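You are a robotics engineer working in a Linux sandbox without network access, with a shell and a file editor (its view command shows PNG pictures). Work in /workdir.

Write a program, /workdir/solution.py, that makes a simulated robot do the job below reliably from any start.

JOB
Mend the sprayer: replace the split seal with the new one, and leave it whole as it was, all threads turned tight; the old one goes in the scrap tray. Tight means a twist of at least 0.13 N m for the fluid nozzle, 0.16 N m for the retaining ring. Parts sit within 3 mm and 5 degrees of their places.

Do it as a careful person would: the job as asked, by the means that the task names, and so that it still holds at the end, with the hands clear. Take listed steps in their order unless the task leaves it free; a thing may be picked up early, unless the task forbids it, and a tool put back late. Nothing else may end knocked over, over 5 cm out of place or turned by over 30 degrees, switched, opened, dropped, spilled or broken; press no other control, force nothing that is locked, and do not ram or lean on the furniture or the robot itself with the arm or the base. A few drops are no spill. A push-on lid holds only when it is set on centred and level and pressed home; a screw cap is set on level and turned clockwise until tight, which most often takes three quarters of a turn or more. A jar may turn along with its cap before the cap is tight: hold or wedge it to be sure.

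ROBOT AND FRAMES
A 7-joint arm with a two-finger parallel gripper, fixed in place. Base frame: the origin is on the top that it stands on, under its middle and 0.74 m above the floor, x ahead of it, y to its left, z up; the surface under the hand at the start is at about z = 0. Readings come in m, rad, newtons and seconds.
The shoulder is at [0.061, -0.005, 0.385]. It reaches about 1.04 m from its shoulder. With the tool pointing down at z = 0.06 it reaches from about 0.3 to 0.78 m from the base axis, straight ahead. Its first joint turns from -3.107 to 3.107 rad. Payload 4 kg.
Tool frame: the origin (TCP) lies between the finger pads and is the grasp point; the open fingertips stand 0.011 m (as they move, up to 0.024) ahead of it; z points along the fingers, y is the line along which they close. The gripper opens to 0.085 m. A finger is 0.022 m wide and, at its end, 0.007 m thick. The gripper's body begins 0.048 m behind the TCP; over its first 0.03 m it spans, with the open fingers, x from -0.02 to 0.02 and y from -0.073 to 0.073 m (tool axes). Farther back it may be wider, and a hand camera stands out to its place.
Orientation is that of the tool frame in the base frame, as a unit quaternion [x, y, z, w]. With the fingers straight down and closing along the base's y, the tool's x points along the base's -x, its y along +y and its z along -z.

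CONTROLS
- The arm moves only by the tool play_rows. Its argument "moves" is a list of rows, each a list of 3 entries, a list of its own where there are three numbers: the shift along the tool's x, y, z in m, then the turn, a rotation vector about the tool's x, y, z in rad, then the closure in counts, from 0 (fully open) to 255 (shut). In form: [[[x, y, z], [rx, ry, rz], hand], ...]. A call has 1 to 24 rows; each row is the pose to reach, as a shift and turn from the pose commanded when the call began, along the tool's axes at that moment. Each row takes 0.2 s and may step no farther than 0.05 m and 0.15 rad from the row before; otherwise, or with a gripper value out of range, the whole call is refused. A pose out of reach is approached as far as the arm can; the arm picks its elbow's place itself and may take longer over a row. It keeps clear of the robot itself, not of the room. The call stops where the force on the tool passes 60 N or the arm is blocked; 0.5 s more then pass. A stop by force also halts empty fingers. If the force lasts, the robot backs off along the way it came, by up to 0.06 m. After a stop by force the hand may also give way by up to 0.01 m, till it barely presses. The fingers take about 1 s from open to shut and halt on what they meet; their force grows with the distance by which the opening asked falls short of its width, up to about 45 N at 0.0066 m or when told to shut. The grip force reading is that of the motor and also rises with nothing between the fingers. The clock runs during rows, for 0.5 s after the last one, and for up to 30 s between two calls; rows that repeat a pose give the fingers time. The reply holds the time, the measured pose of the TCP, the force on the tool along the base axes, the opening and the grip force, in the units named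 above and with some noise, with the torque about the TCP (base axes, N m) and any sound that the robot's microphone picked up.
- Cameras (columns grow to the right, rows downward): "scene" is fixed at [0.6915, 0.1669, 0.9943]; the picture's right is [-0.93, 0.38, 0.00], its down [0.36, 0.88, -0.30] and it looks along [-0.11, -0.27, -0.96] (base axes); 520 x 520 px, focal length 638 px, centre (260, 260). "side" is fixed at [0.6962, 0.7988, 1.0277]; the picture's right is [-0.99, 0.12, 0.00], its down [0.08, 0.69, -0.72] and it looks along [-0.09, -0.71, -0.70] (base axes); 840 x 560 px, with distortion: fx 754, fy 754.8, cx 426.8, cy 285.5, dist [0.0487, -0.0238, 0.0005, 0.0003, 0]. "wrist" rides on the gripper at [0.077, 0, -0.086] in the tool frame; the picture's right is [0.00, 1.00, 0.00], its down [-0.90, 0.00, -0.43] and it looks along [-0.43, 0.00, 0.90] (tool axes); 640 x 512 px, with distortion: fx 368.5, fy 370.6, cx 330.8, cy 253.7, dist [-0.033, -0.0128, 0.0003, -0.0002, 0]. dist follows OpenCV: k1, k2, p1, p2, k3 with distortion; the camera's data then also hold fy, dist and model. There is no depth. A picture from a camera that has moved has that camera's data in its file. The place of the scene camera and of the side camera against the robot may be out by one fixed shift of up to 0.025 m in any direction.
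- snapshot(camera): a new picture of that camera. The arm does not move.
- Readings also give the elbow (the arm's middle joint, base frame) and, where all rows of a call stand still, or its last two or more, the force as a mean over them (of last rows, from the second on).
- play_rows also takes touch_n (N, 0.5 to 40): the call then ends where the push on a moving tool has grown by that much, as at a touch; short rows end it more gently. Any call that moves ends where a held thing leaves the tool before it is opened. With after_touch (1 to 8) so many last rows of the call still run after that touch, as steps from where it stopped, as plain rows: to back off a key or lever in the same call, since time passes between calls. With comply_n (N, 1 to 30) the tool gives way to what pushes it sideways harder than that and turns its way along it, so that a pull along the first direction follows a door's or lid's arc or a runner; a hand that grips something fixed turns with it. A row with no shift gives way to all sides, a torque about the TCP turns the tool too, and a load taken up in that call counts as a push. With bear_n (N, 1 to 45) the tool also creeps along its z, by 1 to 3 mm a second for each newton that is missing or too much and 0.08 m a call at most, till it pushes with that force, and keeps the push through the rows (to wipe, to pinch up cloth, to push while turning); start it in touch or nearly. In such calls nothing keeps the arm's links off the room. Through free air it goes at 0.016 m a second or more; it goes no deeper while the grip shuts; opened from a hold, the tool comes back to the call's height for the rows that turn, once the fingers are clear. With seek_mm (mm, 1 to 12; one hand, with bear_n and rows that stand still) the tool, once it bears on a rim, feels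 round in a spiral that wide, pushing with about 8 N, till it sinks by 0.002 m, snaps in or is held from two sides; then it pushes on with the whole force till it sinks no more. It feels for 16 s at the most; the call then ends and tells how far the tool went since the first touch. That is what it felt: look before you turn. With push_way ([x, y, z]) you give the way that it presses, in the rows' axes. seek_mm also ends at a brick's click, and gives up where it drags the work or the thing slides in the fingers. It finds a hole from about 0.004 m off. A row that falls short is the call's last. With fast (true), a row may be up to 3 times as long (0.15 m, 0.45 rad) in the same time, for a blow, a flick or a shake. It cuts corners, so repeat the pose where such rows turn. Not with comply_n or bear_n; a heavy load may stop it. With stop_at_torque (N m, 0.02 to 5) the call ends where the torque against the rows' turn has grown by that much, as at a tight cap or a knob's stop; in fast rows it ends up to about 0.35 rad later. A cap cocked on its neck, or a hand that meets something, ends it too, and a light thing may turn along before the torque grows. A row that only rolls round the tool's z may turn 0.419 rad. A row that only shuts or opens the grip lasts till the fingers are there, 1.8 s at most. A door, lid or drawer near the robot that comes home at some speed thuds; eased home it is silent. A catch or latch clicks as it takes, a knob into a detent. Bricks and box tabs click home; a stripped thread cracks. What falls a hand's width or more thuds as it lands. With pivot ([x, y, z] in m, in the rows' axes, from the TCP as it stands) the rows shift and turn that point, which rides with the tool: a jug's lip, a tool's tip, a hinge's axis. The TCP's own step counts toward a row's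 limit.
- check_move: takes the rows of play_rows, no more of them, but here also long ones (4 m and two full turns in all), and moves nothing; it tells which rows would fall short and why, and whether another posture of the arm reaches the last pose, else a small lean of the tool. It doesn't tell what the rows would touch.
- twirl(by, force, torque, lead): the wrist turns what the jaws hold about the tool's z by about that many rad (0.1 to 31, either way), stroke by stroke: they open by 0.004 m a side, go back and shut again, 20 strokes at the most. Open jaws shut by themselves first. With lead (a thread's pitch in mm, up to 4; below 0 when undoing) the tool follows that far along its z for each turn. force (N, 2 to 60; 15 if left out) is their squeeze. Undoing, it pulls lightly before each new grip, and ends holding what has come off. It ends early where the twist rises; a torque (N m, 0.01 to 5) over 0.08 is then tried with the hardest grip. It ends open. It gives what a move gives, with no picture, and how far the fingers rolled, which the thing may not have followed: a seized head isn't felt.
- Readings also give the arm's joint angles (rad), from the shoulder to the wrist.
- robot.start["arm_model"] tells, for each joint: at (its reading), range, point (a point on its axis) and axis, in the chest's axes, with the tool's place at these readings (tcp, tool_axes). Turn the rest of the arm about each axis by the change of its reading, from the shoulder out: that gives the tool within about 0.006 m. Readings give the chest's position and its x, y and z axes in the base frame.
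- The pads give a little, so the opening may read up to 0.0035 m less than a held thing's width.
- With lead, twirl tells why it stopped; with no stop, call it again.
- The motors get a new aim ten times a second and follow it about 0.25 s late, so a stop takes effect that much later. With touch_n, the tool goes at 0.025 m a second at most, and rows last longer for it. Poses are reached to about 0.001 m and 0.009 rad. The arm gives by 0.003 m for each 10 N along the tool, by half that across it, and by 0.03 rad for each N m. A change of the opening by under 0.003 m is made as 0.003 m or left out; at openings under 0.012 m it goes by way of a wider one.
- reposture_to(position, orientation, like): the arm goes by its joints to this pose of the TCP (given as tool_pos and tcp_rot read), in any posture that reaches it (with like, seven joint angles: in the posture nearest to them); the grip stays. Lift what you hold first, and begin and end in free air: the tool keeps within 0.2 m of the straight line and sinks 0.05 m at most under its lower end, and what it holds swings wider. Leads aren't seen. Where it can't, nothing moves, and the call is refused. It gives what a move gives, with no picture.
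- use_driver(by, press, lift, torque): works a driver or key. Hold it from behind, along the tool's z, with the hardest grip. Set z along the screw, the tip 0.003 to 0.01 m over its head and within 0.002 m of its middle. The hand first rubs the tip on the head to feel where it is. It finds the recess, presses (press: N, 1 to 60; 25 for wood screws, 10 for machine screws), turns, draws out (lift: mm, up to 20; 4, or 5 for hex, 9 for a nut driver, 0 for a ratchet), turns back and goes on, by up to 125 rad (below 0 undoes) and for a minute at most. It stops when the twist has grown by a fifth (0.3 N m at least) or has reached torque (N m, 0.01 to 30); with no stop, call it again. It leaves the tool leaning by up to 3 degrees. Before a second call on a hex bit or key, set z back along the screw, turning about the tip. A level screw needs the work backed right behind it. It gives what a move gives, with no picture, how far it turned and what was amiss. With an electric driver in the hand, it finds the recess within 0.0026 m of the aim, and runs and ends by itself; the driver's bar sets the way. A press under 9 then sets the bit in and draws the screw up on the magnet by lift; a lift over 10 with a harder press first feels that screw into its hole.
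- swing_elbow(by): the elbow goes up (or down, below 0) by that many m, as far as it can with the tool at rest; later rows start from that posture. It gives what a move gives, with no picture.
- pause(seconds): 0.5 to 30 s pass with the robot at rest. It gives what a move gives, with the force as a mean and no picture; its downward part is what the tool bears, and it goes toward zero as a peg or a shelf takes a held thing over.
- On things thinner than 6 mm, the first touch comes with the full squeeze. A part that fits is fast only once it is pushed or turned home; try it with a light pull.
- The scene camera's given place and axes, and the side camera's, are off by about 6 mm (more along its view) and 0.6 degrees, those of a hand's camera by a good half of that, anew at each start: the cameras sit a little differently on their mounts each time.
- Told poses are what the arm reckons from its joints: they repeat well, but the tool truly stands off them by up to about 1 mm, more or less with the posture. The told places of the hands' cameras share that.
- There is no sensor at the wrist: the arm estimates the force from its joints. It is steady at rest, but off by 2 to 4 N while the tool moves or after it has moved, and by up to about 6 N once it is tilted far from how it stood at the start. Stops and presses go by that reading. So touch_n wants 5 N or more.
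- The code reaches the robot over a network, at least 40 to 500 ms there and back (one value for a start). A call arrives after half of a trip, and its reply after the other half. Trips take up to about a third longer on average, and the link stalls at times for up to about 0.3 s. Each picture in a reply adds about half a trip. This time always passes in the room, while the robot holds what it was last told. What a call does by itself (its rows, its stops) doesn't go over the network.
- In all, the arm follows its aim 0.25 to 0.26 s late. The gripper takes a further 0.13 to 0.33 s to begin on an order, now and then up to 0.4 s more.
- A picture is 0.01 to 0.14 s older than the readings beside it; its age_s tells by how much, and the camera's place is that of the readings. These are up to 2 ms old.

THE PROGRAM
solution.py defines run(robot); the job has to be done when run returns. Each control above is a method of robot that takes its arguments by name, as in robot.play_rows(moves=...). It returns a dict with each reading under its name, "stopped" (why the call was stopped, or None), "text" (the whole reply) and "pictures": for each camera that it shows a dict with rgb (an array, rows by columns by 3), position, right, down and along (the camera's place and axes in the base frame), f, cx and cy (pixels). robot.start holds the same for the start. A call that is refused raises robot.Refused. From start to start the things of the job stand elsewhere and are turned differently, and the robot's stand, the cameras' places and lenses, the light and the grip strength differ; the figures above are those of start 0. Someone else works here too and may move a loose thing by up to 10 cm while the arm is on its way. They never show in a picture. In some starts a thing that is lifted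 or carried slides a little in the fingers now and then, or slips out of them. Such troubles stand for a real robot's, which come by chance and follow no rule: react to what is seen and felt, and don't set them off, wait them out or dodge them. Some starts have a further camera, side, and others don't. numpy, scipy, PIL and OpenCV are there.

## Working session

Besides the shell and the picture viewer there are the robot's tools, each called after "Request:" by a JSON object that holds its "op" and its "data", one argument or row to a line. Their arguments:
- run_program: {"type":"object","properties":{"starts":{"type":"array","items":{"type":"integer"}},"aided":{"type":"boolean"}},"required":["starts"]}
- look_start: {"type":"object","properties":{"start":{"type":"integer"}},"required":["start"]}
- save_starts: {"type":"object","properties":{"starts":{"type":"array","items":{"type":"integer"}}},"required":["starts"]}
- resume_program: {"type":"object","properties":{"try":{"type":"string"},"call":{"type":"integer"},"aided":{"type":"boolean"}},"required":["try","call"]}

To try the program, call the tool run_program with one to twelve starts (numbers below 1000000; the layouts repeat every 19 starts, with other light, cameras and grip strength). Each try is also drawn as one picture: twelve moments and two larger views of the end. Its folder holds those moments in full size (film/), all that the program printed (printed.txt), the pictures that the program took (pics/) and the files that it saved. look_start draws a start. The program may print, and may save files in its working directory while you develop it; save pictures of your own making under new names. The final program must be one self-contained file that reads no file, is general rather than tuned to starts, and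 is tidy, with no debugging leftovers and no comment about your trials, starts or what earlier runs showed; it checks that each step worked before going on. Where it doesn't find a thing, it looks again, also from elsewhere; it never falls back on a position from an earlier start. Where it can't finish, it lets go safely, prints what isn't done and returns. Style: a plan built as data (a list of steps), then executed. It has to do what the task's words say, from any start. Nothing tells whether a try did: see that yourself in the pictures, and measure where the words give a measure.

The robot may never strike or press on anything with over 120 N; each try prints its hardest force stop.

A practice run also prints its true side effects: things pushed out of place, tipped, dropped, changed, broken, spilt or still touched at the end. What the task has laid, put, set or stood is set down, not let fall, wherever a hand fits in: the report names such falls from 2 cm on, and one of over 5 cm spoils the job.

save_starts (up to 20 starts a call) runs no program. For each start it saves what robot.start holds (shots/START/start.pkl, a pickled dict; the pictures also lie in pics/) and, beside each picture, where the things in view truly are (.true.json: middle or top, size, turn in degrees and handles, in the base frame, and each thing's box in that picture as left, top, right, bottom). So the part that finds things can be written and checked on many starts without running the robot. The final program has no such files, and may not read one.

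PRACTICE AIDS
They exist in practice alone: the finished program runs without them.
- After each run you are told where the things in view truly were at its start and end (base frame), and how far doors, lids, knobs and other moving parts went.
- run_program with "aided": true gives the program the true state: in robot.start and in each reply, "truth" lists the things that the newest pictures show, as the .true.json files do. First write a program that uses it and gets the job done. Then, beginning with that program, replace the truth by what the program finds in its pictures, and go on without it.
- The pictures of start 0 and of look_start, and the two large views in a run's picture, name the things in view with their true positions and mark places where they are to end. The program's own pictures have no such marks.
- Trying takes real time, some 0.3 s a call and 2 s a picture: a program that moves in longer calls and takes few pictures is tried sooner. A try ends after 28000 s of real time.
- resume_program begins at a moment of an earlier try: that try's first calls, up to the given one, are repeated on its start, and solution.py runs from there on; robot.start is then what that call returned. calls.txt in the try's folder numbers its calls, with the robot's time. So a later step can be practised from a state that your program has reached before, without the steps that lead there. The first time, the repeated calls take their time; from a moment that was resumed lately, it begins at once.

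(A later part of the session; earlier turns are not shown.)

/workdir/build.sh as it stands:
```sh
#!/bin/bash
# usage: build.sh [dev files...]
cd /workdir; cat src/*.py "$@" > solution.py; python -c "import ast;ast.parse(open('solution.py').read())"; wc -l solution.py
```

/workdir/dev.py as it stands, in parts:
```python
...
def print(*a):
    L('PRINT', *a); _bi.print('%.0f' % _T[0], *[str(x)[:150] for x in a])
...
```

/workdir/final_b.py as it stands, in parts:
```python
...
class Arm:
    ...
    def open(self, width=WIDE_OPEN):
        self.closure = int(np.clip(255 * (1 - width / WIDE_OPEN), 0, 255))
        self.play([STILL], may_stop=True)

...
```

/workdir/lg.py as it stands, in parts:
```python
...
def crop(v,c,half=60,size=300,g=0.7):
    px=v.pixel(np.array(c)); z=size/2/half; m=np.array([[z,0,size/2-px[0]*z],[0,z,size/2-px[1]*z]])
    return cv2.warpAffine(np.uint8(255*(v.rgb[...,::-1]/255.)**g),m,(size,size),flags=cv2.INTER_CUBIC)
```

Request:
{"op": "run_program", "data": {
  "starts": [175,176,177,178,179,180,181,182,183,184,185,188],
  "aided": true
}}

```text
start 175: the program ran to its end; ended at 691 s after 394 calls; force stops 0; side effects: none; picture: runs/037_start175/film.png
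truly, at the start (base frame, m): new seal middle [0.717, 0.05, 0.004], turned -92.0 degrees; air cap middle [0.583, 0.018, 0.13], turned 135.0 degrees; retaining ring middle [0.583, 0.018, 0.107], turned 135.0 degrees; gun scrap top [0.258, 0.212, 0.004], turned 146.0 degrees; scrap tray middle [0.258, 0.212, 0.013], turned 146.0 degrees
truly, at the end (base frame, m): new seal middle [0.584, 0.018, 0.102], turned -95.0 degrees; air cap middle [0.584, 0.018, 0.13], turned 135.0 degrees; fluid nozzle middle [0.583, 0.018, 0.126], turned 40.0 degrees; retaining ring middle [0.583, 0.018, 0.107], turned 57.0 degrees; split seal middle [0.254, 0.21, 0.008], turned -178.0 degrees; gun scrap top [0.258, 0.212, 0.004], turned 146.0 degrees; gun leaflet middle [0.489, -0.274, 0.133], turned 132.0 degrees
691 The sprayer is mended.

start 176: the program ran to its end; ended at 896 s after 458 calls; force stops 0; side effects: none; picture: runs/037_start176/film.png
truly, at the start (base frame, m): new seal middle [0.756, -0.201, 0.004], turned -62.0 degrees; air cap middle [0.5, -0.225, 0.13], turned -180.0 degrees; retaining ring middle [0.5, -0.225, 0.107], turned 180.0 degrees; gun scrap top [0.158, -0.419, 0.004], turned 175.0 degrees; scrap tray middle [0.158, -0.419, 0.013], turned 175.0 degrees; gun leaflet middle [0.41, -0.608, 0.133], turned -176.0 degrees
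truly, at the end (base frame, m): new seal middle [0.5, -0.225, 0.102], turned -73.0 degrees; air cap middle [0.501, -0.225, 0.13], turned 180.0 degrees; fluid nozzle middle [0.5, -0.225, 0.126], turned 65.0 degrees; retaining ring middle [0.5, -0.225, 0.107], turned 96.0 degrees; split seal middle [0.158, -0.423, 0.008], turned 65.0 degrees; gun scrap top [0.158, -0.419, 0.004], turned 175.0 degrees
896 The sprayer is mended.

start 177: the program ran to its end; ended at 831 s after 456 calls; force stops 0; side effects: none; picture: runs/037_start177/film.png
truly, at the start (base frame, m): new seal middle [0.196, -0.275, 0.004], turned -64.0 degrees; air cap middle [0.477, 0.018, 0.13], turned 45.0 degrees; retaining ring middle [0.477, 0.018, 0.107], turned 45.0 degrees; gun scrap top [0.658, 0.355, 0.004], turned 77.0 degrees
truly, at the end (base frame, m): new seal middle [0.478, 0.018, 0.102], turned -29.0 degrees; air cap middle [0.477, 0.018, 0.13], turned 45.0 degrees; fluid nozzle middle [0.477, 0.018, 0.126], turned -48.0 degrees; retaining ring middle [0.477, 0.018, 0.107], turned -32.0 degrees; split seal middle [0.661, 0.357, 0.008], turned 75.0 degrees; gun scrap top [0.659, 0.356, 0.004], turned 77.0 degrees; gun leaflet middle [0.274, 0.299, 0.133], turned 50.0 degrees
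830 The sprayer is mended.

start 178: the program ran to its end; ended at 840 s after 487 calls; force stops 0; side effects: none; picture: runs/037_start178/film.png
truly, at the start (base frame, m): new seal middle [0.136, 0.83, 0.004], turned 10.0 degrees; air cap middle [0.225, 0.5, 0.13], turned -90.0 degrees; retaining ring middle [0.225, 0.5, 0.107], turned -90.0 degrees; gun scrap top [0.325, 0.144, 0.004], turned -115.0 degrees; gun leaflet middle [0.626, 0.475, 0.133], turned -85.0 degrees
truly, at the end (base frame, m): new seal middle [0.225, 0.5, 0.102], turned -4.0 degrees; air cap middle [0.225, 0.501, 0.13], turned -90.0 degrees; fluid nozzle middle [0.225, 0.5, 0.126], turned 172.0 degrees; retaining ring middle [0.225, 0.5, 0.107], turned -166.0 degrees; split seal middle [0.324, 0.142, 0.008], turned -134.0 degrees; gun scrap top [0.325, 0.144, 0.004], turned -115.0 degrees
681 Setback (line up the cap and screw the retaining ring on tight): the retaining ring has slid in the fingers
840 The sprayer is mended.

start 179: the program ran to its end; ended at 824 s after 416 calls; force stops 0; side effects: none; picture: runs/037_start179/film.png
truly, at the start (base frame, m): new seal middle [0.621, -0.047, 0.004], turned 29.0 degrees; air cap middle [0.583, 0.018, 0.13], turned 135.0 degrees; retaining ring middle [0.583, 0.018, 0.107], turned 135.0 degrees; gun scrap top [0.345, 0.229, 0.004], turned 112.0 degrees; gun leaflet middle [0.339, -0.189, 0.133], turned 127.0 degrees; scrap tray middle [0.345, 0.229, 0.013], turned 112.0 degrees
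truly, at the end (base frame, m): new seal middle [0.583, 0.018, 0.102], turned 168.0 degrees; air cap middle [0.583, 0.018, 0.13], turned 136.0 degrees; fluid nozzle middle [0.583, 0.018, 0.126], turned 39.0 degrees; retaining ring middle [0.583, 0.018, 0.107], turned 58.0 degrees; split seal middle [0.344, 0.228, 0.008], turned 173.0 degrees; gun scrap top [0.345, 0.229, 0.004], turned 112.0 degrees; gun leaflet middle [0.339, -0.189, 0.133], turned 127.0 degrees
824 The sprayer is mended.

start 180: the program ran to its end; ended at 724 s after 424 calls; force stops 0; side effects: none; picture: runs/037_start180/film.png
truly, at the start (base frame, m): new seal middle [0.642, 0.383, 0.004], turned 89.0 degrees; air cap middle [0.583, 0.265, 0.13], turned -135.0 degrees; retaining ring middle [0.583, 0.265, 0.107], turned -135.0 degrees; gun scrap top [0.484, -0.057, 0.004], turned -152.0 degrees; scrap tray middle [0.484, -0.057, 0.013], turned -152.0 degrees
truly, at the end (base frame, m): new seal middle [0.583, 0.265, 0.102], turned 71.0 degrees; air cap middle [0.584, 0.265, 0.13], turned -136.0 degrees; fluid nozzle middle [0.583, 0.265, 0.126], turned 134.0 degrees; retaining ring middle [0.583, 0.265, 0.107], turned 147.0 degrees; gun scrap top [0.484, -0.057, 0.004], turned -152.0 degrees; gun leaflet middle [0.806, -0.03, 0.133], turned -130.0 degrees
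347 Setback (put on the new seal): the new seal has slid in the fingers
724 The sprayer is mended.

start 181: the program ran to its end; ended at 769 s after 442 calls; force stops 0; side effects: none; picture: runs/037_start181/film.png
truly, at the start (base frame, m): new seal middle [0.001, 0.358, 0.004], turned 124.0 degrees; air cap middle [0.4, 0.225, 0.13], turned 0.0 degrees; fluid nozzle middle [0.4, 0.225, 0.126], turned 0.0 degrees; retaining ring middle [0.4, 0.225, 0.107], turned 0.0 degrees; gun scrap top [0.748, 0.209, 0.004], turned 15.0 degrees
truly, at the end (base frame, m): new seal middle [0.401, 0.225, 0.102], turned 57.0 degrees; air cap middle [0.401, 0.225, 0.13], turned 0.0 degrees; fluid nozzle middle [0.4, 0.225, 0.126], turned -99.0 degrees; retaining ring middle [0.4, 0.225, 0.107], turned -79.0 degrees; split seal middle [0.752, 0.212, 0.008], turned -17.0 degrees; gun scrap top [0.749, 0.21, 0.004], turned 15.0 degrees
769 The sprayer is mended.

start 182: the program ran to its end; ended at 709 s after 398 calls; force stops 0; side effects: none; picture: runs/037_start182/film.png
truly, at the start (base frame, m): new seal middle [0.051, -0.441, 0.004], turned -59.0 degrees; air cap middle [0.35, -0.325, 0.13], turned 0.0 degrees; retaining ring middle [0.35, -0.325, 0.107], turned 0.0 degrees; gun scrap top [0.664, -0.18, 0.004], turned 4.0 degrees
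truly, at the end (base frame, m): new seal middle [0.35, -0.326, 0.102], turned -17.0 degrees; air cap middle [0.35, -0.325, 0.13], turned -1.0 degrees; fluid nozzle middle [0.35, -0.325, 0.126], turned -94.0 degrees; retaining ring middle [0.35, -0.325, 0.107], turned -79.0 degrees; split seal middle [0.663, -0.18, 0.008], turned 31.0 degrees; gun scrap top [0.664, -0.18, 0.004], turned 4.0 degrees; gun leaflet middle [0.467, 0.027, 0.133], turned 8.0 degrees
709 The sprayer is mended.

start 183: the program ran to its end; ended at 684 s after 397 calls; force stops 0; side effects: none; picture: runs/037_start183/film.png
truly, at the start (base frame, m): new seal middle [0.406, 0.038, 0.004], turned -101.0 degrees; air cap middle [0.275, 0.4, 0.13], turned 90.0 degrees; fluid nozzle middle [0.275, 0.4, 0.126], turned 90.0 degrees; retaining ring middle [0.275, 0.4, 0.107], turned 90.0 degrees; gun scrap top [0.301, 0.738, 0.004], turned 95.0 degrees
truly, at the end (base frame, m): new seal middle [0.275, 0.401, 0.102], turned -121.0 degrees; air cap middle [0.275, 0.4, 0.13], turned 90.0 degrees; fluid nozzle middle [0.275, 0.4, 0.126], turned -5.0 degrees; retaining ring middle [0.275, 0.4, 0.107], turned 12.0 degrees; split seal middle [0.305, 0.745, 0.008], turned 100.0 degrees; gun scrap top [0.301, 0.738, 0.004], turned 95.0 degrees; gun leaflet middle [-0.056, 0.47, 0.133], turned 101.0 degrees
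684 The sprayer is mended.

start 184: the program ran to its end; ended at 720 s after 414 calls; force stops 0; side effects: none; picture: runs/037_start184/film.png
truly, at the start (base frame, m): new seal middle [0.701, -0.251, 0.004], turned 70.0 degrees; air cap middle [0.513, 0.089, 0.13], turned 135.0 degrees; retaining ring middle [0.513, 0.089, 0.107], turned 135.0 degrees; gun scrap top [0.14, 0.233, 0.004], turned 121.0 degrees; gun leaflet middle [0.364, -0.243, 0.133], turned 122.0 degrees
truly, at the end (base frame, m): new seal middle [0.513, 0.089, 0.102], turned -48.0 degrees; air cap middle [0.513, 0.089, 0.13], turned 135.0 degrees; fluid nozzle middle [0.513, 0.089, 0.126], turned 37.0 degrees; retaining ring middle [0.513, 0.089, 0.107], turned 57.0 degrees; split seal middle [0.137, 0.224, 0.008], turned -178.0 degrees; gun scrap top [0.14, 0.233, 0.004], turned 121.0 degrees; gun leaflet middle [0.364, -0.243, 0.133], turned 122.0 degrees
720 The sprayer is mended.

start 185: the program ran to its end; ended at 728 s after 408 calls; force stops 0; side effects: none; picture: runs/037_start185/film.png
truly, at the start (base frame, m): new seal middle [0.358, 0.341, 0.004], turned 131.0 degrees; air cap middle [0.4, 0.225, 0.13], turned 0.0 degrees; retaining ring middle [0.4, 0.225, 0.107], turned 0.0 degrees; gun scrap top [0.792, 0.299, 0.004], turned 28.0 degrees; gun leaflet middle [0.411, 0.567, 0.133], turned 2.0 degrees
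truly, at the end (base frame, m): new seal middle [0.4, 0.225, 0.102], turned 115.0 degrees; air cap middle [0.4, 0.225, 0.13], turned 0.0 degrees; fluid nozzle middle [0.4, 0.225, 0.126], turned -98.0 degrees; retaining ring middle [0.4, 0.225, 0.107], turned -76.0 degrees; split seal middle [0.801, 0.302, 0.008], turned -12.0 degrees; gun scrap top [0.792, 0.299, 0.004], turned 28.0 degrees; gun leaflet middle [0.411, 0.567, 0.133], turned 2.0 degrees
728 The sprayer is mended.

start 188: the program ran to its end; ended at 717 s after 416 calls; force stops 0; side effects: none; picture: runs/037_start188/film.png
truly, at the start (base frame, m): new seal middle [0.607, -0.283, 0.004], turned -48.0 degrees; air cap middle [0.5, -0.225, 0.13], turned -180.0 degrees; retaining ring middle [0.5, -0.225, 0.107], turned 180.0 degrees; gun scrap top [0.212, -0.398, 0.004], turned -163.0 degrees; scrap tray middle [0.212, -0.398, 0.013], turned -163.0 degrees
truly, at the end (base frame, m): new seal middle [0.5, -0.225, 0.102], turned -48.0 degrees; air cap middle [0.501, -0.225, 0.13], turned 180.0 degrees; fluid nozzle middle [0.5, -0.225, 0.126], turned 83.0 degrees; retaining ring middle [0.5, -0.225, 0.107], turned 101.0 degrees; gun scrap top [0.212, -0.398, 0.004], turned -163.0 degrees
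717 The sprayer is mended.
```

```bash
cd /workdir; for s in 175 176 177 178 179 180 181 182 183 184 185 188; do echo -n "$s: "; grep -h "twist_borne\|mount  fl\|mount  ret\|cap_error" runs/037_start$s/log.txt | sed -E 's/.*twist_borne +(\w)\w+ \w+ -> (\S{4}).*\], (\S+), .*/\1:\2@\3/; s/.*mount.*\], (\S+), .*/| m@\1/; s/.*cap_error  -> (\S+).*\], (\S+), .*/C\1@\2/' | tr '\n' ' '; echo; done; grep -h "bear_n" runs/037_start*/log.txt | cut -c1-140; grep -h "END split" runs/037_start18[08]/log.txt; grep -h "   |" runs/037_start*/log.txt | cut -c1-200 | sort | uniq -c | sort -rn | head
```

```text
175: | m@58.0 f:0.19@41.0 f:0.29@40.0 C-0.0027@136.0 | m@58.0 r:0.56@57.0 r:0.80@57.0 C-0.0027@135.0 
176: | m@83.0 f:0.15@66.0 f:0.11@66.0 f:0.28@65.0 C-0.0798@176.0 C-0.0100@180.0 | m@97.0 r:0.49@96.0 r:0.63@96.0 C-0.0100@180.0 
177: | m@-30.0 f:0.19@-47.0 f:0.30@-48.0 C0.0257@45.0 | m@-31.0 r:0.64@-32.0 r:0.80@-32.0 C0.0170@45.0 
178: | m@-168.0 f:0.11@175.0 f:0.24@173.0 f:0.08@173.0 f:0.24@172.0 C-0.0286@-91.0 C-0.0199@-90.0 C0.0063@-90.0 | m@-164.0 r:0.57@-166.0 r:0.84@-166.0 C-0.0024@-90.0 
179: | m@57.0 f:0.36@40.0 f:0.27@39.0 C0.0068@136.0 | m@59.0 r:0.56@58.0 r:0.51@58.0 C0.0068@136.0 
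180: | m@153.0 f:0.15@136.0 f:0.23@134.0 C-0.0095@-136.0 | m@148.0 r:0.76@147.0 r:0.44@147.0 C-0.0182@-136.0 
181: | m@-81.0 f:0.13@-97.0 f:0.19@-99.0 C-0.0267@-1.0 C-0.0180@0.0 | m@-78.0 r:0.74@-79.0 r:0.51@-79.0 C-0.0180@0.0 
182: | m@-76.0 f:0.15@-93.0 f:0.30@-94.0 C-0.0005@-1.0 | m@-78.0 r:0.44@-79.0 r:0.70@-79.0 C-0.0092@-1.0 
183: | m@14.0 f:0.22@-4.0 f:0.24@-5.0 C-0.0037@90.0 | m@12.0 r:0.40@12.0 r:0.71@12.0 C-0.0124@90.0 
184: | m@57.0 f:0.31@39.0 f:0.05@39.0 f:0.26@37.0 C-0.0004@135.0 | m@58.0 r:0.77@57.0 r:0.46@57.0 C-0.0004@135.0 
185: | m@-78.0 f:0.14@-96.0 f:0.34@-98.0 C-0.0329@-1.0 C-0.0067@0.0 | m@-76.0 r:0.93@-76.0 r:0.43@-76.0 C0.0020@0.0 
188: | m@102.0 f:0.17@84.0 f:0.18@83.0 C-0.0285@180.0 C-0.0023@180.0 | m@102.0 r:0.30@101.0 r:0.80@101.0 C-0.0110@180.0 
 417.6 #233   . play_ 7 {'bear_n': 5} [0.583, 0.0178, 0.1443] F [-3.8, -1.0, 4.8] Tz 0.01 w 0.0187 j [0.923, -1.826] 
 590.4 #335   . play_ 7 {'bear_n': 5} [0.5829, 0.0178, 0.1278] F [-4.4, -0.1, 7.2] Tz 0.02 w 0.044 j [0.644, -1.977] 
 469.6 #228   . play_ 4 {'bear_n': 10, 'seek_mm': 3} [0.4997, -0.2245, 0.1321] F [-1.3, -3.1, 7.6] Tz -0.04 w 0.0308 j [-0.096, -0.054] 
 553.7 #275   . play_ 7 {'bear_n': 5} [0.5002, -0.2251, 0.1446] F [-0.8, 0.1, 4.8] Tz -0.04 w 0.0188 j [0.663, -1.943] 
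 786.3 #401   . play_ 7 {'bear_n': 5} [0.4999, -0.2251, 0.1274] F [-2.0, 0.8, 1.6] Tz 0.04 w 0.044 j [0.656, -1.918] 
 548.3 #293   . play_ 7 {'bear_n': 5} [0.4775, 0.0179, 0.145] F [-3.3, -1.2, 6.6] Tz 0.01 w 0.0187 j [0.639, -1.883] 
 728.2 #397   . play_ 7 {'bear_n': 5} [0.477, 0.0175, 0.1281] F [-4.0, -2.4, 5.0] Tz 0.1 w 0.044 j [0.637, -1.815] 
 476.9 #264   . play_ 7 {'bear_n': 5} [0.2247, 0.4999, 0.1452] F [0.2, -5.0, 5.6] Tz 0.03 w 0.0189 j [0.478, -2.119] 
 740.1 #428   . play_ 7 {'bear_n': 5} [0.2248, 0.5001, 0.1269] F [-1.6, -1.5, 3.8] Tz 0.15 w 0.044 j [0.513, -2.082] 
 518.7 #261   . play_ 7 {'bear_n': 5} [0.5824, 0.0173, 0.1453] F [-6.0, 1.5, 4.2] Tz 0.24 w 0.0189 j [0.621, -2.023] 
 712.6 #359   . play_ 7 {'bear_n': 5} [0.5831, 0.0179, 0.1278] F [-1.1, 0.3, 2.1] Tz 0.21 w 0.044 j [0.588, -2.016] 
 459.9 #269   . play_ 7 {'bear_n': 5} [0.5834, 0.2655, 0.144] F [1.7, -2.0, 5.4] Tz 0.14 w 0.0189 j [0.602, -2.103] 
 623.5 #366   . play_ 7 {'bear_n': 5} [0.5831, 0.2647, 0.127] F [-4.6, -2.4, 5.1] Tz 0.23 w 0.0445 j [0.541, -2.129] 
 472.8 #264   . play_ 7 {'bear_n': 5} [0.3995, 0.2239, 0.1444] F [-1.7, -2.0, 4.2] Tz 0.11 w 0.0189 j [0.689, -1.81] 
 667.5 #380   . play_ 7 {'bear_n': 5} [0.3997, 0.224, 0.1269] F [-1.7, -1.8, 5.0] Tz 0.04 w 0.0449 j [0.815, -1.653] 
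 443.2 #243   . play_ 7 {'bear_n': 5} [0.3495, -0.3251, 0.1452] F [-0.4, 1.3, 4.4] Tz 0.21 w 0.0188 j [0.641, -1.887] 
 611.6 #341   . play_ 7 {'bear_n': 5} [0.3494, -0.3252, 0.1277] F [-2.0, 1.1, 4.3] Tz 0.22 w 0.0446 j [0.665, -1.82] 
 424.3 #242   . play_ 7 {'bear_n': 5} [0.2748, 0.3997, 0.1445] F [-0.7, -2.2, 3.9] Tz 0.04 w 0.0188 j [0.632, -1.923] 
 587.1 #339   . play_ 7 {'bear_n': 5} [0.2749, 0.3988, 0.1278] F [-1.1, -4.8, 4.8] Tz 0.02 w 0.0448 j [0.597, -1.911] 
 435.9 #241   . play_ 7 {'bear_n': 5} [0.5121, 0.0883, 0.1445] F [-3.5, -1.7, 4.2] Tz 0.09 w 0.0185 j [0.597, -1.965] 
 620.0 #355   . play_ 7 {'bear_n': 5} [0.5121, 0.0884, 0.1274] F [-2.1, -0.8, 4.3] Tz 0.08 w 0.0448 j [0.628, -1.899] 
 431.9 #234   . play_ 7 {'bear_n': 5} [0.4005, 0.2247, 0.1451] F [1.6, 0.4, 4.6] Tz -0.02 w 0.0187 j [0.803, -1.721] 
 629.2 #350   . play_ 7 {'bear_n': 5} [0.4007, 0.2248, 0.1279] F [0.4, 0.4, 6.8] Tz 0.12 w 0.0449 j [0.559, -1.864] 
 418.2 #237   . play_ 7 {'bear_n': 5} [0.4993, -0.2252, 0.144] F [-3.8, 0.9, 5.0] Tz -0.16 w 0.0187 j [0.782, -1.873] 
 615.2 #358   . play_ 7 {'bear_n': 5} [0.5, -0.225, 0.1276] F [-2.0, 0.4, 6.2] Tz -0.13 w 0.0449 j [0.651, -1.929] 
 723.9 #424 END split seal ([0.482, -0.059, 0.008], -172.0, 0)
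 716.7 #416 END split seal ([0.212, -0.397, 0.008], 137.0, 0)
      1  469.6 #228    | the tool went since the first touch: [-0.0006, 0.0003, 0.0]
```

```bash
cd /workdir && ./build.sh && cp solution.py final_c.py && cp -r src src_037 && grep -c "truth\|pickle\|log.txt" solution.py; sed -n '/def twist_borne/,/def lies_in_tray/p' solution.py
```

```text
1503 solution.py
0
    def twist_borne(self, part):
        """Urge the gripped part on in short steps and let go; returns the twist that it bore."""
        twists = []
        for _ in range(6):
            self.arm.roll(0.03)
            twists.append(self.arm.reading["torque"][2])
        self.arm.open(part.width + 0.008)
        return np.mean(twists[3:]) - self.arm.reading["torque"][2]

    def screw_tight(self, part):
        """Run the mounted part down its thread, and turn it till it has twice borne its twist."""
        self.arm.roll(STROKE / 2, bear_n=5)
        for left in np.arange(THREAD - STROKE / 2, STROKE, -STROKE):
            if self.stroke(part, left, STROKE, stop_at_torque=0.4):
                break
        borne = 0
        for angle in (2.5, 2.15, 1.8) * 6:  # the pads hold better at some angles than at others
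            self.stroke(part, STROKE / 2, angle)
            borne += self.twist_borne(part) > part.tight
            if borne == 2:
                return
        raise Setback(f"the {part.name} doesn't get tight")

    def lies_in_tray(self, part):
```

Request:
{"op": "run_program", "data": {
  "starts": [224,225,226,227,228,229,230,231,232,233,234,235]
}}

```text
start 224: the program ran to its end; ended at 951 s after 493 calls; force stops 0; side effects: none; picture: runs/038_start224/film.png
truly, at the start (base frame, m): new seal middle [0.782, -0.408, 0.004], turned -110.0 degrees; air cap middle [0.619, -0.159, 0.13], turned 135.0 degrees; retaining ring middle [0.619, -0.159, 0.107], turned 135.0 degrees; gun scrap top [0.408, 0.003, 0.004], turned 142.0 degrees; scrap tray middle [0.408, 0.003, 0.013], turned 142.0 degrees; gun leaflet middle [0.312, -0.318, 0.133], turned 148.0 degrees
truly, at the end (base frame, m): new seal middle [0.619, -0.159, 0.102], turned -90.0 degrees; air cap middle [0.619, -0.159, 0.13], turned 135.0 degrees; fluid nozzle middle [0.619, -0.159, 0.126], turned 26.0 degrees; retaining ring middle [0.619, -0.159, 0.107], turned 57.0 degrees; split seal middle [0.406, 0.003, 0.008], turned 152.0 degrees; gun scrap top [0.408, 0.003, 0.004], turned 142.0 degrees; gun leaflet middle [0.312, -0.318, 0.133], turned 148.0 degrees; scrap tray middle [0.408, 0.003, 0.013], turned 142.0 degrees
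Setback (put on the new seal): stopped in row 5: the held thing left the tool; the commanded pose is now the measured one
The sprayer is mended.

start 225: the program ran to its end; ended at 722 s after 443 calls; force stops 0; side effects: none; picture: runs/038_start225/film.png
truly, at the start (base frame, m): new seal middle [0.3, -0.029, 0.004], turned 101.0 degrees; air cap middle [0.325, 0.35, 0.13], turned 90.0 degrees; fluid nozzle middle [0.325, 0.35, 0.126], turned 90.0 degrees; retaining ring middle [0.325, 0.35, 0.107], turned 90.0 degrees; gun scrap top [0.322, 0.631, 0.004], turned 116.0 degrees
truly, at the end (base frame, m): new seal middle [0.325, 0.35, 0.102], turned 159.0 degrees; air cap middle [0.325, 0.35, 0.13], turned 90.0 degrees; fluid nozzle middle [0.325, 0.35, 0.126], turned -9.0 degrees; retaining ring middle [0.325, 0.35, 0.107], turned 12.0 degrees; split seal middle [0.321, 0.63, 0.008], turned 105.0 degrees; gun scrap top [0.322, 0.631, 0.004], turned 116.0 degrees; gun leaflet middle [0.0, 0.47, 0.133], turned 102.0 degrees; scrap tray middle [0.322, 0.631, 0.013], turned 116.0 degrees
The sprayer is mended.

start 226: the program ran to its end; ended at 807 s after 472 calls; force stops 0; side effects: none; picture: runs/038_start226/film.png
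truly, at the start (base frame, m): new seal middle [0.607, -0.283, 0.004], turned -48.0 degrees; air cap middle [0.5, -0.225, 0.13], turned -180.0 degrees; retaining ring middle [0.5, -0.225, 0.107], turned 180.0 degrees; gun scrap top [0.212, -0.398, 0.004], turned -163.0 degrees; gun leaflet middle [0.558, -0.606, 0.133], turned 172.0 degrees
truly, at the end (base frame, m): new seal middle [0.501, -0.225, 0.102], turned -48.0 degrees; air cap middle [0.501, -0.225, 0.13], turned 178.0 degrees; fluid nozzle middle [0.5, -0.225, 0.126], turned 87.0 degrees; retaining ring middle [0.5, -0.225, 0.107], turned 101.0 degrees; split seal middle [0.212, -0.403, 0.008], turned 137.0 degrees; gun scrap top [0.212, -0.398, 0.004], turned -163.0 degrees
Setback (put on the air cap): stopped in row 6: the held thing left the tool; the commanded pose is now the measured one
The sprayer is mended.

start 227: the program ran to its end; ended at 767 s after 394 calls; force stops 0; side effects: none; picture: runs/038_start227/film.png
truly, at the start (base frame, m): new seal middle [0.706, 0.008, 0.004], turned 3.0 degrees; air cap middle [0.548, 0.053, 0.13], turned 135.0 degrees; retaining ring middle [0.548, 0.053, 0.107], turned 135.0 degrees; gun scrap top [0.185, 0.292, 0.004], turned 140.0 degrees; scrap tray middle [0.185, 0.292, 0.013], turned 140.0 degrees
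truly, at the end (base frame, m): new seal middle [0.548, 0.053, 0.102], turned 8.0 degrees; air cap middle [0.549, 0.053, 0.13], turned 135.0 degrees; fluid nozzle middle [0.548, 0.053, 0.126], turned 37.0 degrees; retaining ring middle [0.548, 0.053, 0.107], turned 58.0 degrees; split seal middle [0.182, 0.291, 0.008], turned -149.0 degrees; gun scrap top [0.185, 0.292, 0.004], turned 140.0 degrees; gun leaflet middle [0.388, -0.206, 0.133], turned 153.0 degrees
The sprayer is mended.

start 228: the program ran to its end; ended at 708 s after 421 calls; force stops 0; side effects: none; picture: runs/038_start228/film.png
truly, at the start (base frame, m): new seal middle [0.656, -0.217, 0.004], turned -150.0 degrees; air cap middle [0.619, -0.088, 0.13], turned 135.0 degrees; fluid nozzle middle [0.619, -0.088, 0.126], turned 135.0 degrees; retaining ring middle [0.619, -0.088, 0.107], turned 135.0 degrees; gun scrap top [0.391, 0.065, 0.004], turned 144.0 degrees; scrap tray middle [0.391, 0.065, 0.013], turned 144.0 degrees; gun leaflet middle [0.428, -0.281, 0.133], turned 123.0 degrees
truly, at the end (base frame, m): new seal middle [0.619, -0.088, 0.102], turned -141.0 degrees; air cap middle [0.619, -0.088, 0.13], turned 135.0 degrees; fluid nozzle middle [0.619, -0.088, 0.126], turned 38.0 degrees; retaining ring middle [0.619, -0.088, 0.107], turned 57.0 degrees; split seal middle [0.389, 0.065, 0.008], turned 154.0 degrees; gun scrap top [0.391, 0.065, 0.004], turned 144.0 degrees; gun leaflet middle [0.428, -0.281, 0.133], turned 123.0 degrees; scrap tray middle [0.391, 0.065, 0.013], turned 144.0 degrees
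The sprayer is mended.

start 229: the program ran to its end; ended at 685 s after 410 calls; force stops 0; side effects: none; picture: runs/038_start229/film.png
truly, at the start (base frame, m): new seal middle [0.296, 0.276, 0.004], turned -133.0 degrees; air cap middle [0.442, -0.124, 0.13], turned -45.0 degrees; fluid nozzle middle [0.442, -0.124, 0.126], turned -45.0 degrees; retaining ring middle [0.442, -0.124, 0.107], turned -45.0 degrees; gun scrap top [0.715, -0.27, 0.004], turned -70.0 degrees; gun leaflet middle [0.743, 0.057, 0.133], turned -58.0 degrees
truly, at the end (base frame, m): new seal middle [0.443, -0.124, 0.102], turned 159.0 degrees; air cap middle [0.442, -0.124, 0.13], turned -45.0 degrees; fluid nozzle middle [0.442, -0.124, 0.126], turned -154.0 degrees; retaining ring middle [0.442, -0.124, 0.107], turned -123.0 degrees; split seal middle [0.719, -0.271, 0.008], turned -49.0 degrees; gun scrap top [0.716, -0.27, 0.004], turned -70.0 degrees; gun leaflet middle [0.743, 0.057, 0.133], turned -58.0 degrees
The sprayer is mended.

start 230: the program ran to its end; ended at 770 s after 434 calls; force stops 0; side effects: none; picture: runs/038_start230/film.png
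truly, at the start (base frame, m): new seal middle [0.674, 0.383, 0.004], turned -94.0 degrees; air cap middle [0.583, 0.265, 0.13], turned -135.0 degrees; retaining ring middle [0.583, 0.265, 0.107], turned -135.0 degrees; gun scrap top [0.392, -0.058, 0.004], turned -149.0 degrees
truly, at the end (base frame, m): new seal middle [0.584, 0.266, 0.102], turned -101.0 degrees; air cap middle [0.584, 0.265, 0.13], turned -135.0 degrees; fluid nozzle middle [0.583, 0.265, 0.126], turned 129.0 degrees; retaining ring middle [0.583, 0.265, 0.107], turned 147.0 degrees; split seal middle [0.39, -0.061, 0.008], turned -173.0 degrees; gun scrap top [0.392, -0.058, 0.004], turned -149.0 degrees; gun leaflet middle [0.813, 0.117, 0.133], turned -139.0 degrees
The sprayer is mended.

start 231: the program ran to its end; ended at 773 s after 442 calls; force stops 0; side effects: none; picture: runs/038_start231/film.png
truly, at the start (base frame, m): new seal middle [0.656, -0.167, 0.004], turned -12.0 degrees; air cap middle [0.654, -0.053, 0.13], turned 135.0 degrees; retaining ring middle [0.654, -0.053, 0.107], turned 135.0 degrees; gun scrap top [0.417, 0.216, 0.004], turned 175.0 degrees; gun leaflet middle [0.453, -0.349, 0.133], turned 130.0 degrees
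truly, at the end (base frame, m): new seal middle [0.654, -0.053, 0.102], turned -32.0 degrees; air cap middle [0.655, -0.053, 0.13], turned 134.0 degrees; fluid nozzle middle [0.654, -0.053, 0.126], turned -8.0 degrees; retaining ring middle [0.654, -0.053, 0.107], turned 55.0 degrees; split seal middle [0.415, 0.214, 0.008], turned 171.0 degrees; gun scrap top [0.417, 0.216, 0.004], turned 175.0 degrees; gun leaflet middle [0.453, -0.349, 0.133], turned 130.0 degrees
The sprayer is mended.

start 232: the program ran to its end; ended at 808 s after 396 calls; force stops 0; side effects: none; picture: runs/038_start232/film.png
truly, at the start (base frame, m): new seal middle [0.717, 0.05, 0.004], turned -92.0 degrees; air cap middle [0.583, 0.018, 0.13], turned 135.0 degrees; fluid nozzle middle [0.583, 0.018, 0.126], turned 135.0 degrees; retaining ring middle [0.583, 0.018, 0.107], turned 135.0 degrees; gun scrap top [0.258, 0.212, 0.004], turned 146.0 degrees; gun leaflet middle [0.489, -0.274, 0.133], turned 132.0 degrees
truly, at the end (base frame, m): new seal middle [0.583, 0.018, 0.102], turned -94.0 degrees; air cap middle [0.584, 0.018, 0.13], turned 136.0 degrees; fluid nozzle middle [0.583, 0.018, 0.126], turned 40.0 degrees; retaining ring middle [0.583, 0.018, 0.107], turned 7.0 degrees; split seal middle [0.256, 0.212, 0.008], turned -179.0 degrees; gun scrap top [0.258, 0.212, 0.004], turned 146.0 degrees; gun leaflet middle [0.489, -0.274, 0.133], turned 132.0 degrees
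The sprayer is mended.

start 233: the program ran to its end; ended at 1126 s after 593 calls; force stops 0; side effects: none; picture: runs/038_start233/film.png
truly, at the start (base frame, m): new seal middle [0.756, -0.201, 0.004], turned -62.0 degrees; air cap middle [0.5, -0.225, 0.13], turned -180.0 degrees; retaining ring middle [0.5, -0.225, 0.107], turned 180.0 degrees; gun scrap top [0.158, -0.419, 0.004], turned 175.0 degrees
truly, at the end (base frame, m): new seal middle [0.5, -0.225, 0.102], turned -73.0 degrees; air cap middle [0.501, -0.225, 0.13], turned 0.0 degrees; fluid nozzle middle [0.5, -0.225, 0.126], turned 89.0 degrees; retaining ring middle [0.5, -0.225, 0.107], turned 103.0 degrees; gun scrap top [0.158, -0.419, 0.004], turned 175.0 degrees
Setback (put on the air cap): stopped in row 4: the held thing left the tool; the commanded pose is now the measured one
Setback (put on the air cap): stopped in row 4: the held thing left the tool; the commanded pose is now the measured one
Setback (put on the air cap): stopped in row 7: the held thing left the tool; the commanded pose is now the measured one
Setback (put on the air cap): stopped in row 6: the held thing left the tool; the commanded pose is now the measured one
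The sprayer is mended.

start 234: the program ran to its end; ended at 828 s after 414 calls; force stops 0; side effects: none; picture: runs/038_start234/film.png
truly, at the start (base frame, m): new seal middle [0.196, -0.275, 0.004], turned -64.0 degrees; air cap middle [0.477, 0.018, 0.13], turned 45.0 degrees; retaining ring middle [0.477, 0.018, 0.107], turned 45.0 degrees; gun scrap top [0.658, 0.355, 0.004], turned 77.0 degrees
truly, at the end (base frame, m): new seal middle [0.477, 0.018, 0.102], turned 2.0 degrees; air cap middle [0.477, 0.018, 0.13], turned 45.0 degrees; fluid nozzle middle [0.477, 0.018, 0.126], turned -55.0 degrees; retaining ring middle [0.477, 0.018, 0.107], turned -33.0 degrees; split seal middle [0.659, 0.359, 0.008], turned 75.0 degrees; gun scrap top [0.659, 0.355, 0.004], turned 77.0 degrees; gun leaflet middle [0.274, 0.299, 0.133], turned 50.0 degrees
The sprayer is mended.

start 235: the program ran to its end; ended at 812 s after 489 calls; force stops 0; side effects: none; picture: runs/038_start235/film.png
truly, at the start (base frame, m): new seal middle [0.136, 0.83, 0.004], turned 10.0 degrees; air cap middle [0.225, 0.5, 0.13], turned -90.0 degrees; fluid nozzle middle [0.225, 0.5, 0.126], turned -90.0 degrees; retaining ring middle [0.225, 0.5, 0.107], turned -90.0 degrees; gun scrap top [0.325, 0.144, 0.004], turned -115.0 degrees; scrap tray middle [0.325, 0.144, 0.013], turned -115.0 degrees; gun leaflet middle [0.626, 0.475, 0.133], turned -85.0 degrees
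truly, at the end (base frame, m): new seal middle [0.224, 0.5, 0.102], turned -4.0 degrees; air cap middle [0.225, 0.5, 0.13], turned -90.0 degrees; fluid nozzle middle [0.225, 0.5, 0.126], turned 175.0 degrees; retaining ring middle [0.225, 0.5, 0.107], turned -168.0 degrees; gun scrap top [0.325, 0.144, 0.004], turned -115.0 degrees
Setback (put on the air baffle): the air baffle has slid in the fingers
Setback (put on the air cap): the air cap has slid in the fingers
Setback (put on the air cap): the air cap has slid in the fingers
The sprayer is mended.
```

```bash
cd /workdir && cmp solution.py final_c.py && echo same && wc -l solution.py && python3 -m py_compile solution.py && echo compiled && grep -nE "open\(|truth|pickle|imwrite|imread|\.save\(" solution.py | head; ls runs | tail -14
```

```text
same
1503 solution.py
compiled
798:    def open(self, width=WIDE_OPEN):
803:        self.open(0.0)
933:    def is_open(self, *route):
1030:        return z if self.bench and self.bench.is_open(*route) else max(z, HIGH)
1070:        self.arm.open()
1098:        self.arm.open(part.width + GAPE)
1152:        self.arm.open()
1178:        self.arm.open()
1213:        self.arm.open(self.arm.opening + GAPE)
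1239:        self.arm.open(part.width + 0.008)
037_start185
037_start188
038_start224
038_start225
038_start226
038_start227
038_start228
038_start229
038_start230
038_start231
038_start232
038_start233
038_start234
038_start235
```

View /workdir/runs/038_start233/film.png

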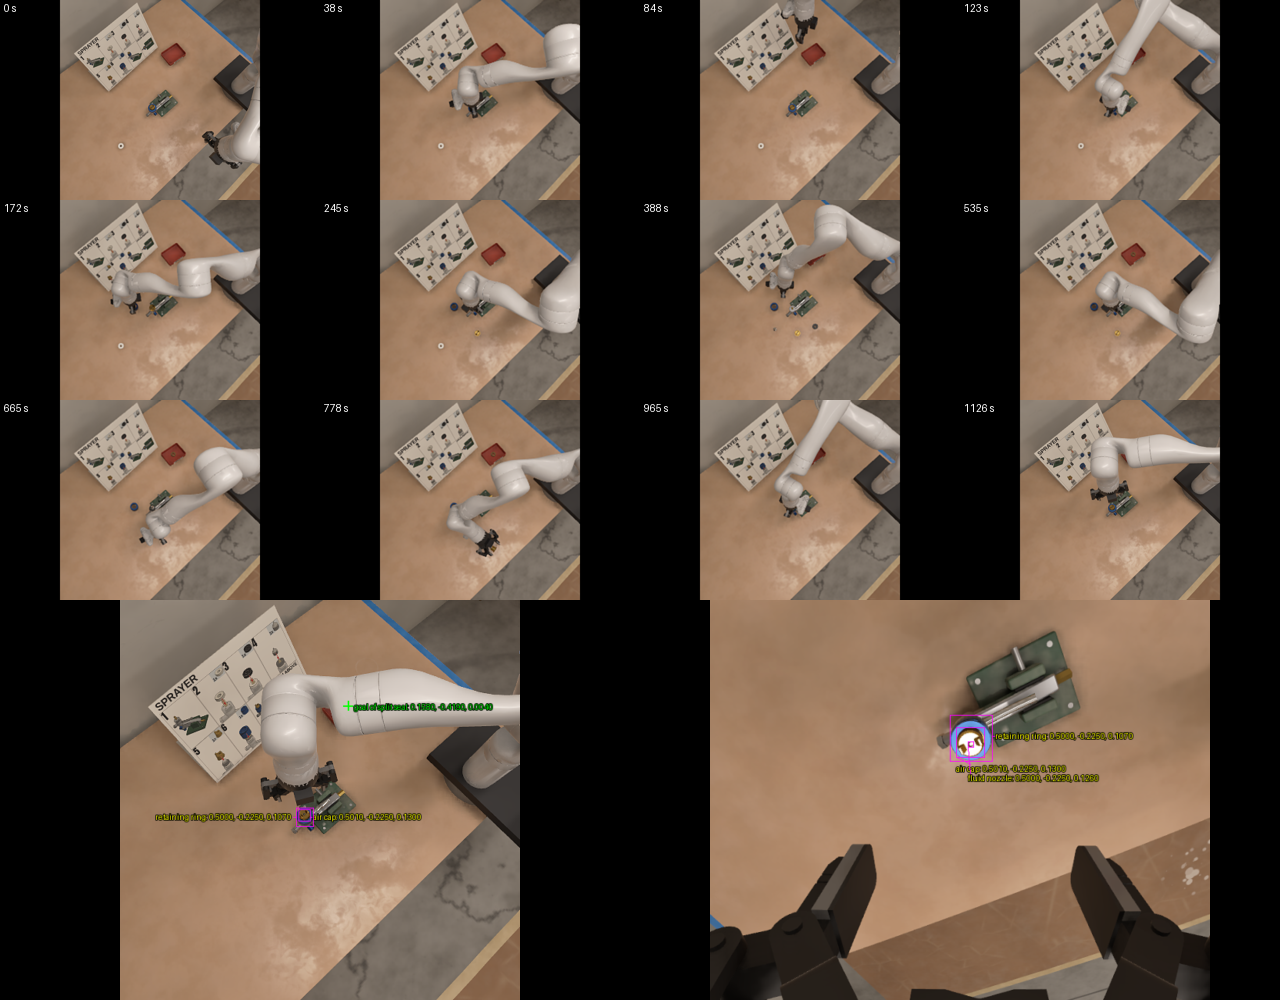

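View /workdir/runs/038_start235/film.png

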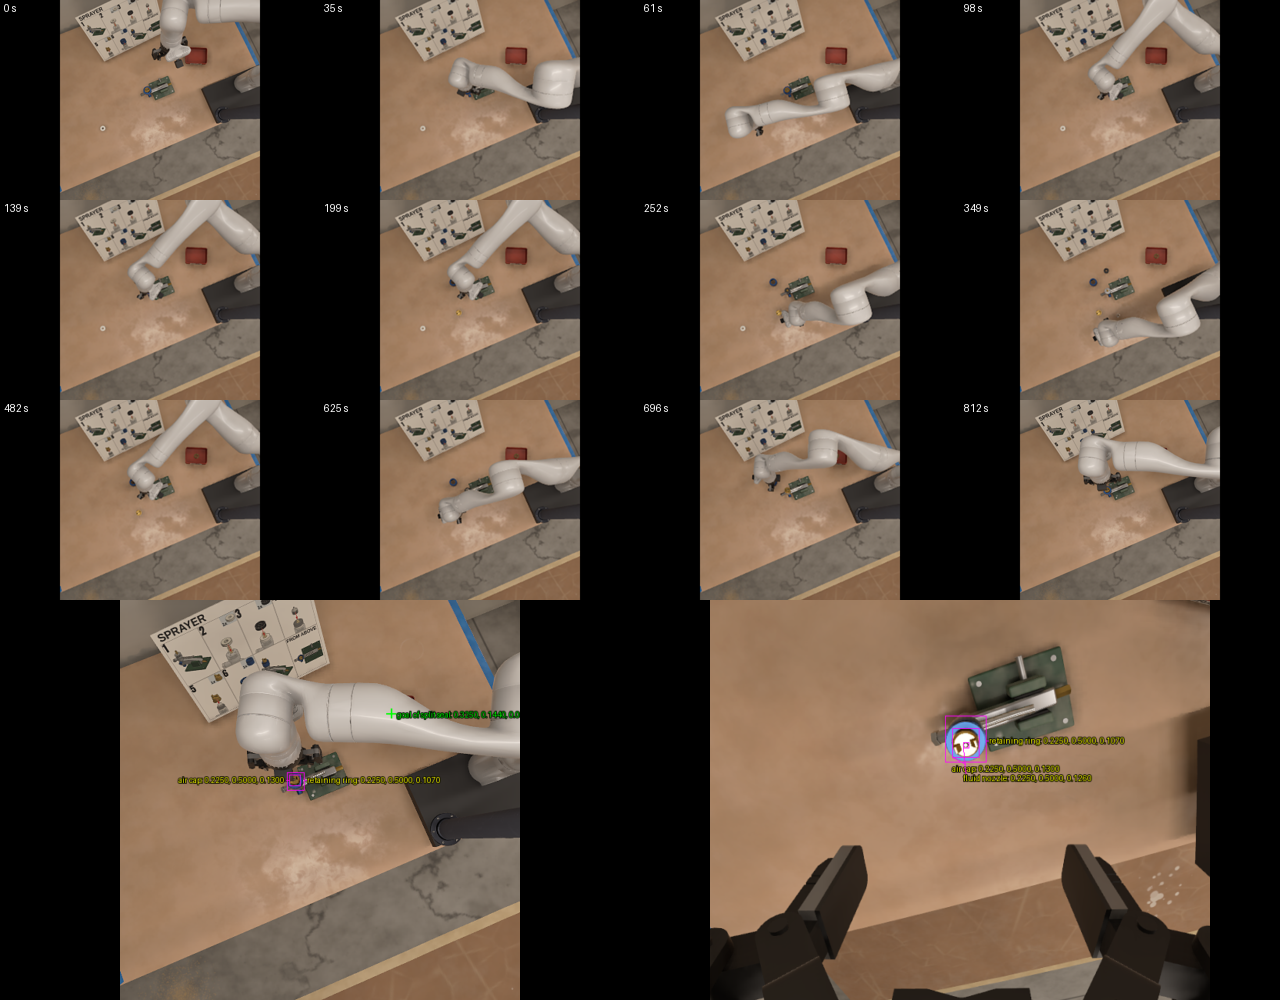

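```bash
cd /workdir && ls runs/038_start233/film runs/038_start235/film && tail -5 runs/038_start233/printed.txt && tail -5 runs/038_start235/printed.txt && python3 - <<'E'
from PIL import Image
import glob
out=Image.new('RGB',(4*320,2*320))
for r,(s,c) in enumerate([(233,(113.5,54)),(235,(136,56))]):
    fs=sorted(glob.glob(f'runs/038_start{s}/film/*.png'))
    fs=[f for f in fs if 'wrist' not in f and 'side' not in f] or fs
    print(fs)
    pick=[0,7,8,9]
    for k,i in enumerate(pick):
        im=Image.open(fs[i]).convert('RGB'); sc=im.size[1]/200
        x,y=c[0]*sc,c[1]*sc; h=18*sc
        out.paste(im.crop((int(x-h),int(y-h),int(x+h),int(y+h))).resize((320,320),Image.LANCZOS),(k*320,r*320))
out.save('tray_check.png')
E
```

```text
runs/038_start233/film:
00_0s.png
01_38s.png
02_84s.png
03_123s.png
04_172s.png
05_245s.png
06_388s.png
07_535s.png
08_665s.png
09_778s.png
10_965s.png
11_1126s.png

runs/038_start235/film:
00_0s.png
01_35s.png
02_61s.png
03_98s.png
04_139s.png
05_199s.png
06_252s.png
07_349s.png
08_482s.png
09_625s.png
10_696s.png
11_812s.png
Setback (put on the air cap): stopped in row 4: the held thing left the tool; the commanded pose is now the measured one
Setback (put on the air cap): stopped in row 4: the held thing left the tool; the commanded pose is now the measured one
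Setback (put on the air cap): stopped in row 7: the held thing left the tool; the commanded pose is now the measured one
Setback (put on the air cap): stopped in row 6: the held thing left the tool; the commanded pose is now the measured one
The sprayer is mended.
Setback (put on the air baffle): the air baffle has slid in the fingers
Setback (put on the air cap): the air cap has slid in the fingers
Setback (put on the air cap): the air cap has slid in the fingers
The sprayer is mended.
['runs/038_start233/film/00_0s.png', 'runs/038_start233/film/01_38s.png', 'runs/038_start233/film/02_84s.png', 'runs/038_start233/film/03_123s.png', 'runs/038_start233/film/04_172s.png', 'runs/038_start233/film/05_245s.png', 'runs/038_start233/film/06_388s.png', 'runs/038_start233/film/07_535s.png', 'runs/038_start233/film/08_665s.png', 'runs/038_start233/film/09_778s.png', 'runs/038_start233/film/10_965s.png', 'runs/038_start233/film/11_1126s.png']
['runs/038_start235/film/00_0s.png', 'runs/038_start235/film/01_35s.png', 'runs/038_start235/film/02_61s.png', 'runs/038_start235/film/03_98s.png', 'runs/038_start235/film/04_139s.png', 'runs/038_start235/film/05_199s.png', 'runs/038_start235/film/06_252s.png', 'runs/038_start235/film/07_349s.png', 'runs/038_start235/film/08_482s.png', 'runs/038_start235/film/09_625s.png', 'runs/038_start235/film/10_696s.png', 'runs/038_start235/film/11_812s.png']
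```

View /workdir/tray_check.png

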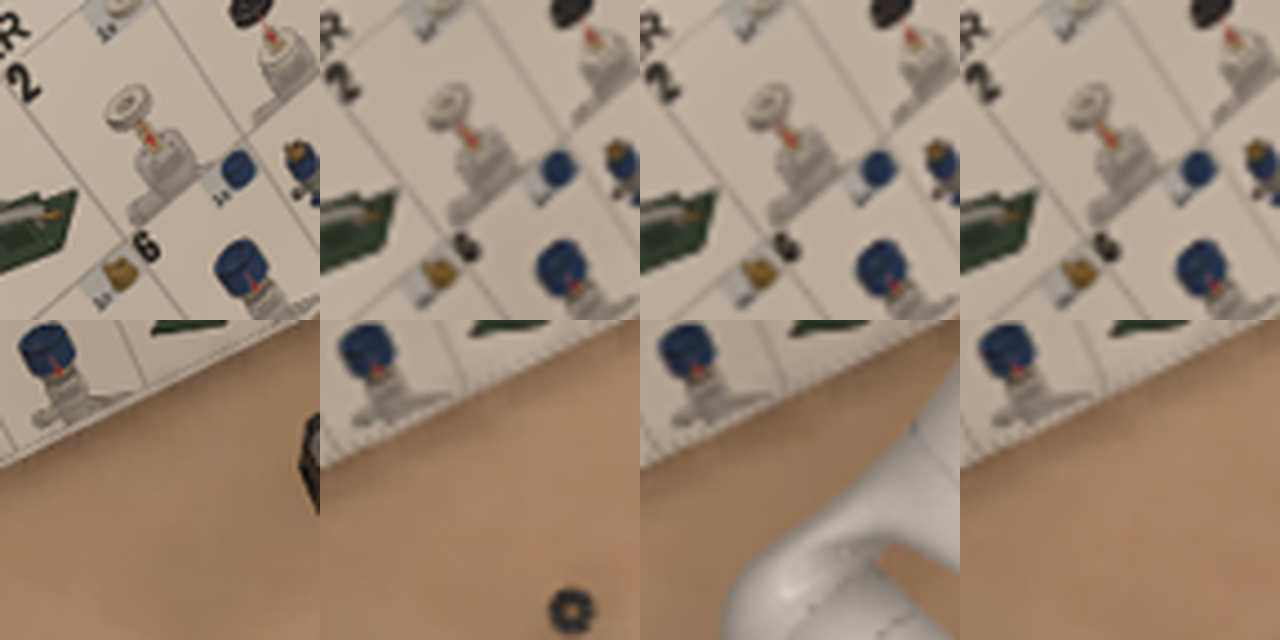

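```bash
cd /workdir && python3 - <<'E'
from PIL import Image
import glob
out=Image.new('RGB',(4*320,2*320))
for r,(s,c) in enumerate([(233,(173.5,54)),(235,(196,56))]):
    fs=sorted(glob.glob(f'runs/038_start{s}/film/*.png'))
    for k,i in enumerate([1,7,8,9]):
        im=Image.open(fs[i]).convert('RGB'); sc=im.size[1]/200
        x,y=c[0]*sc,c[1]*sc; h=18*sc
        out.paste(im.crop((int(x-h),int(y-h),int(x+h),int(y+h))).resize((320,320),Image.LANCZOS),(k*320,r*320))
    print(im.size)
out.save('tray_check2.png')
E
```

```text
(640, 400)
(640, 400)
```

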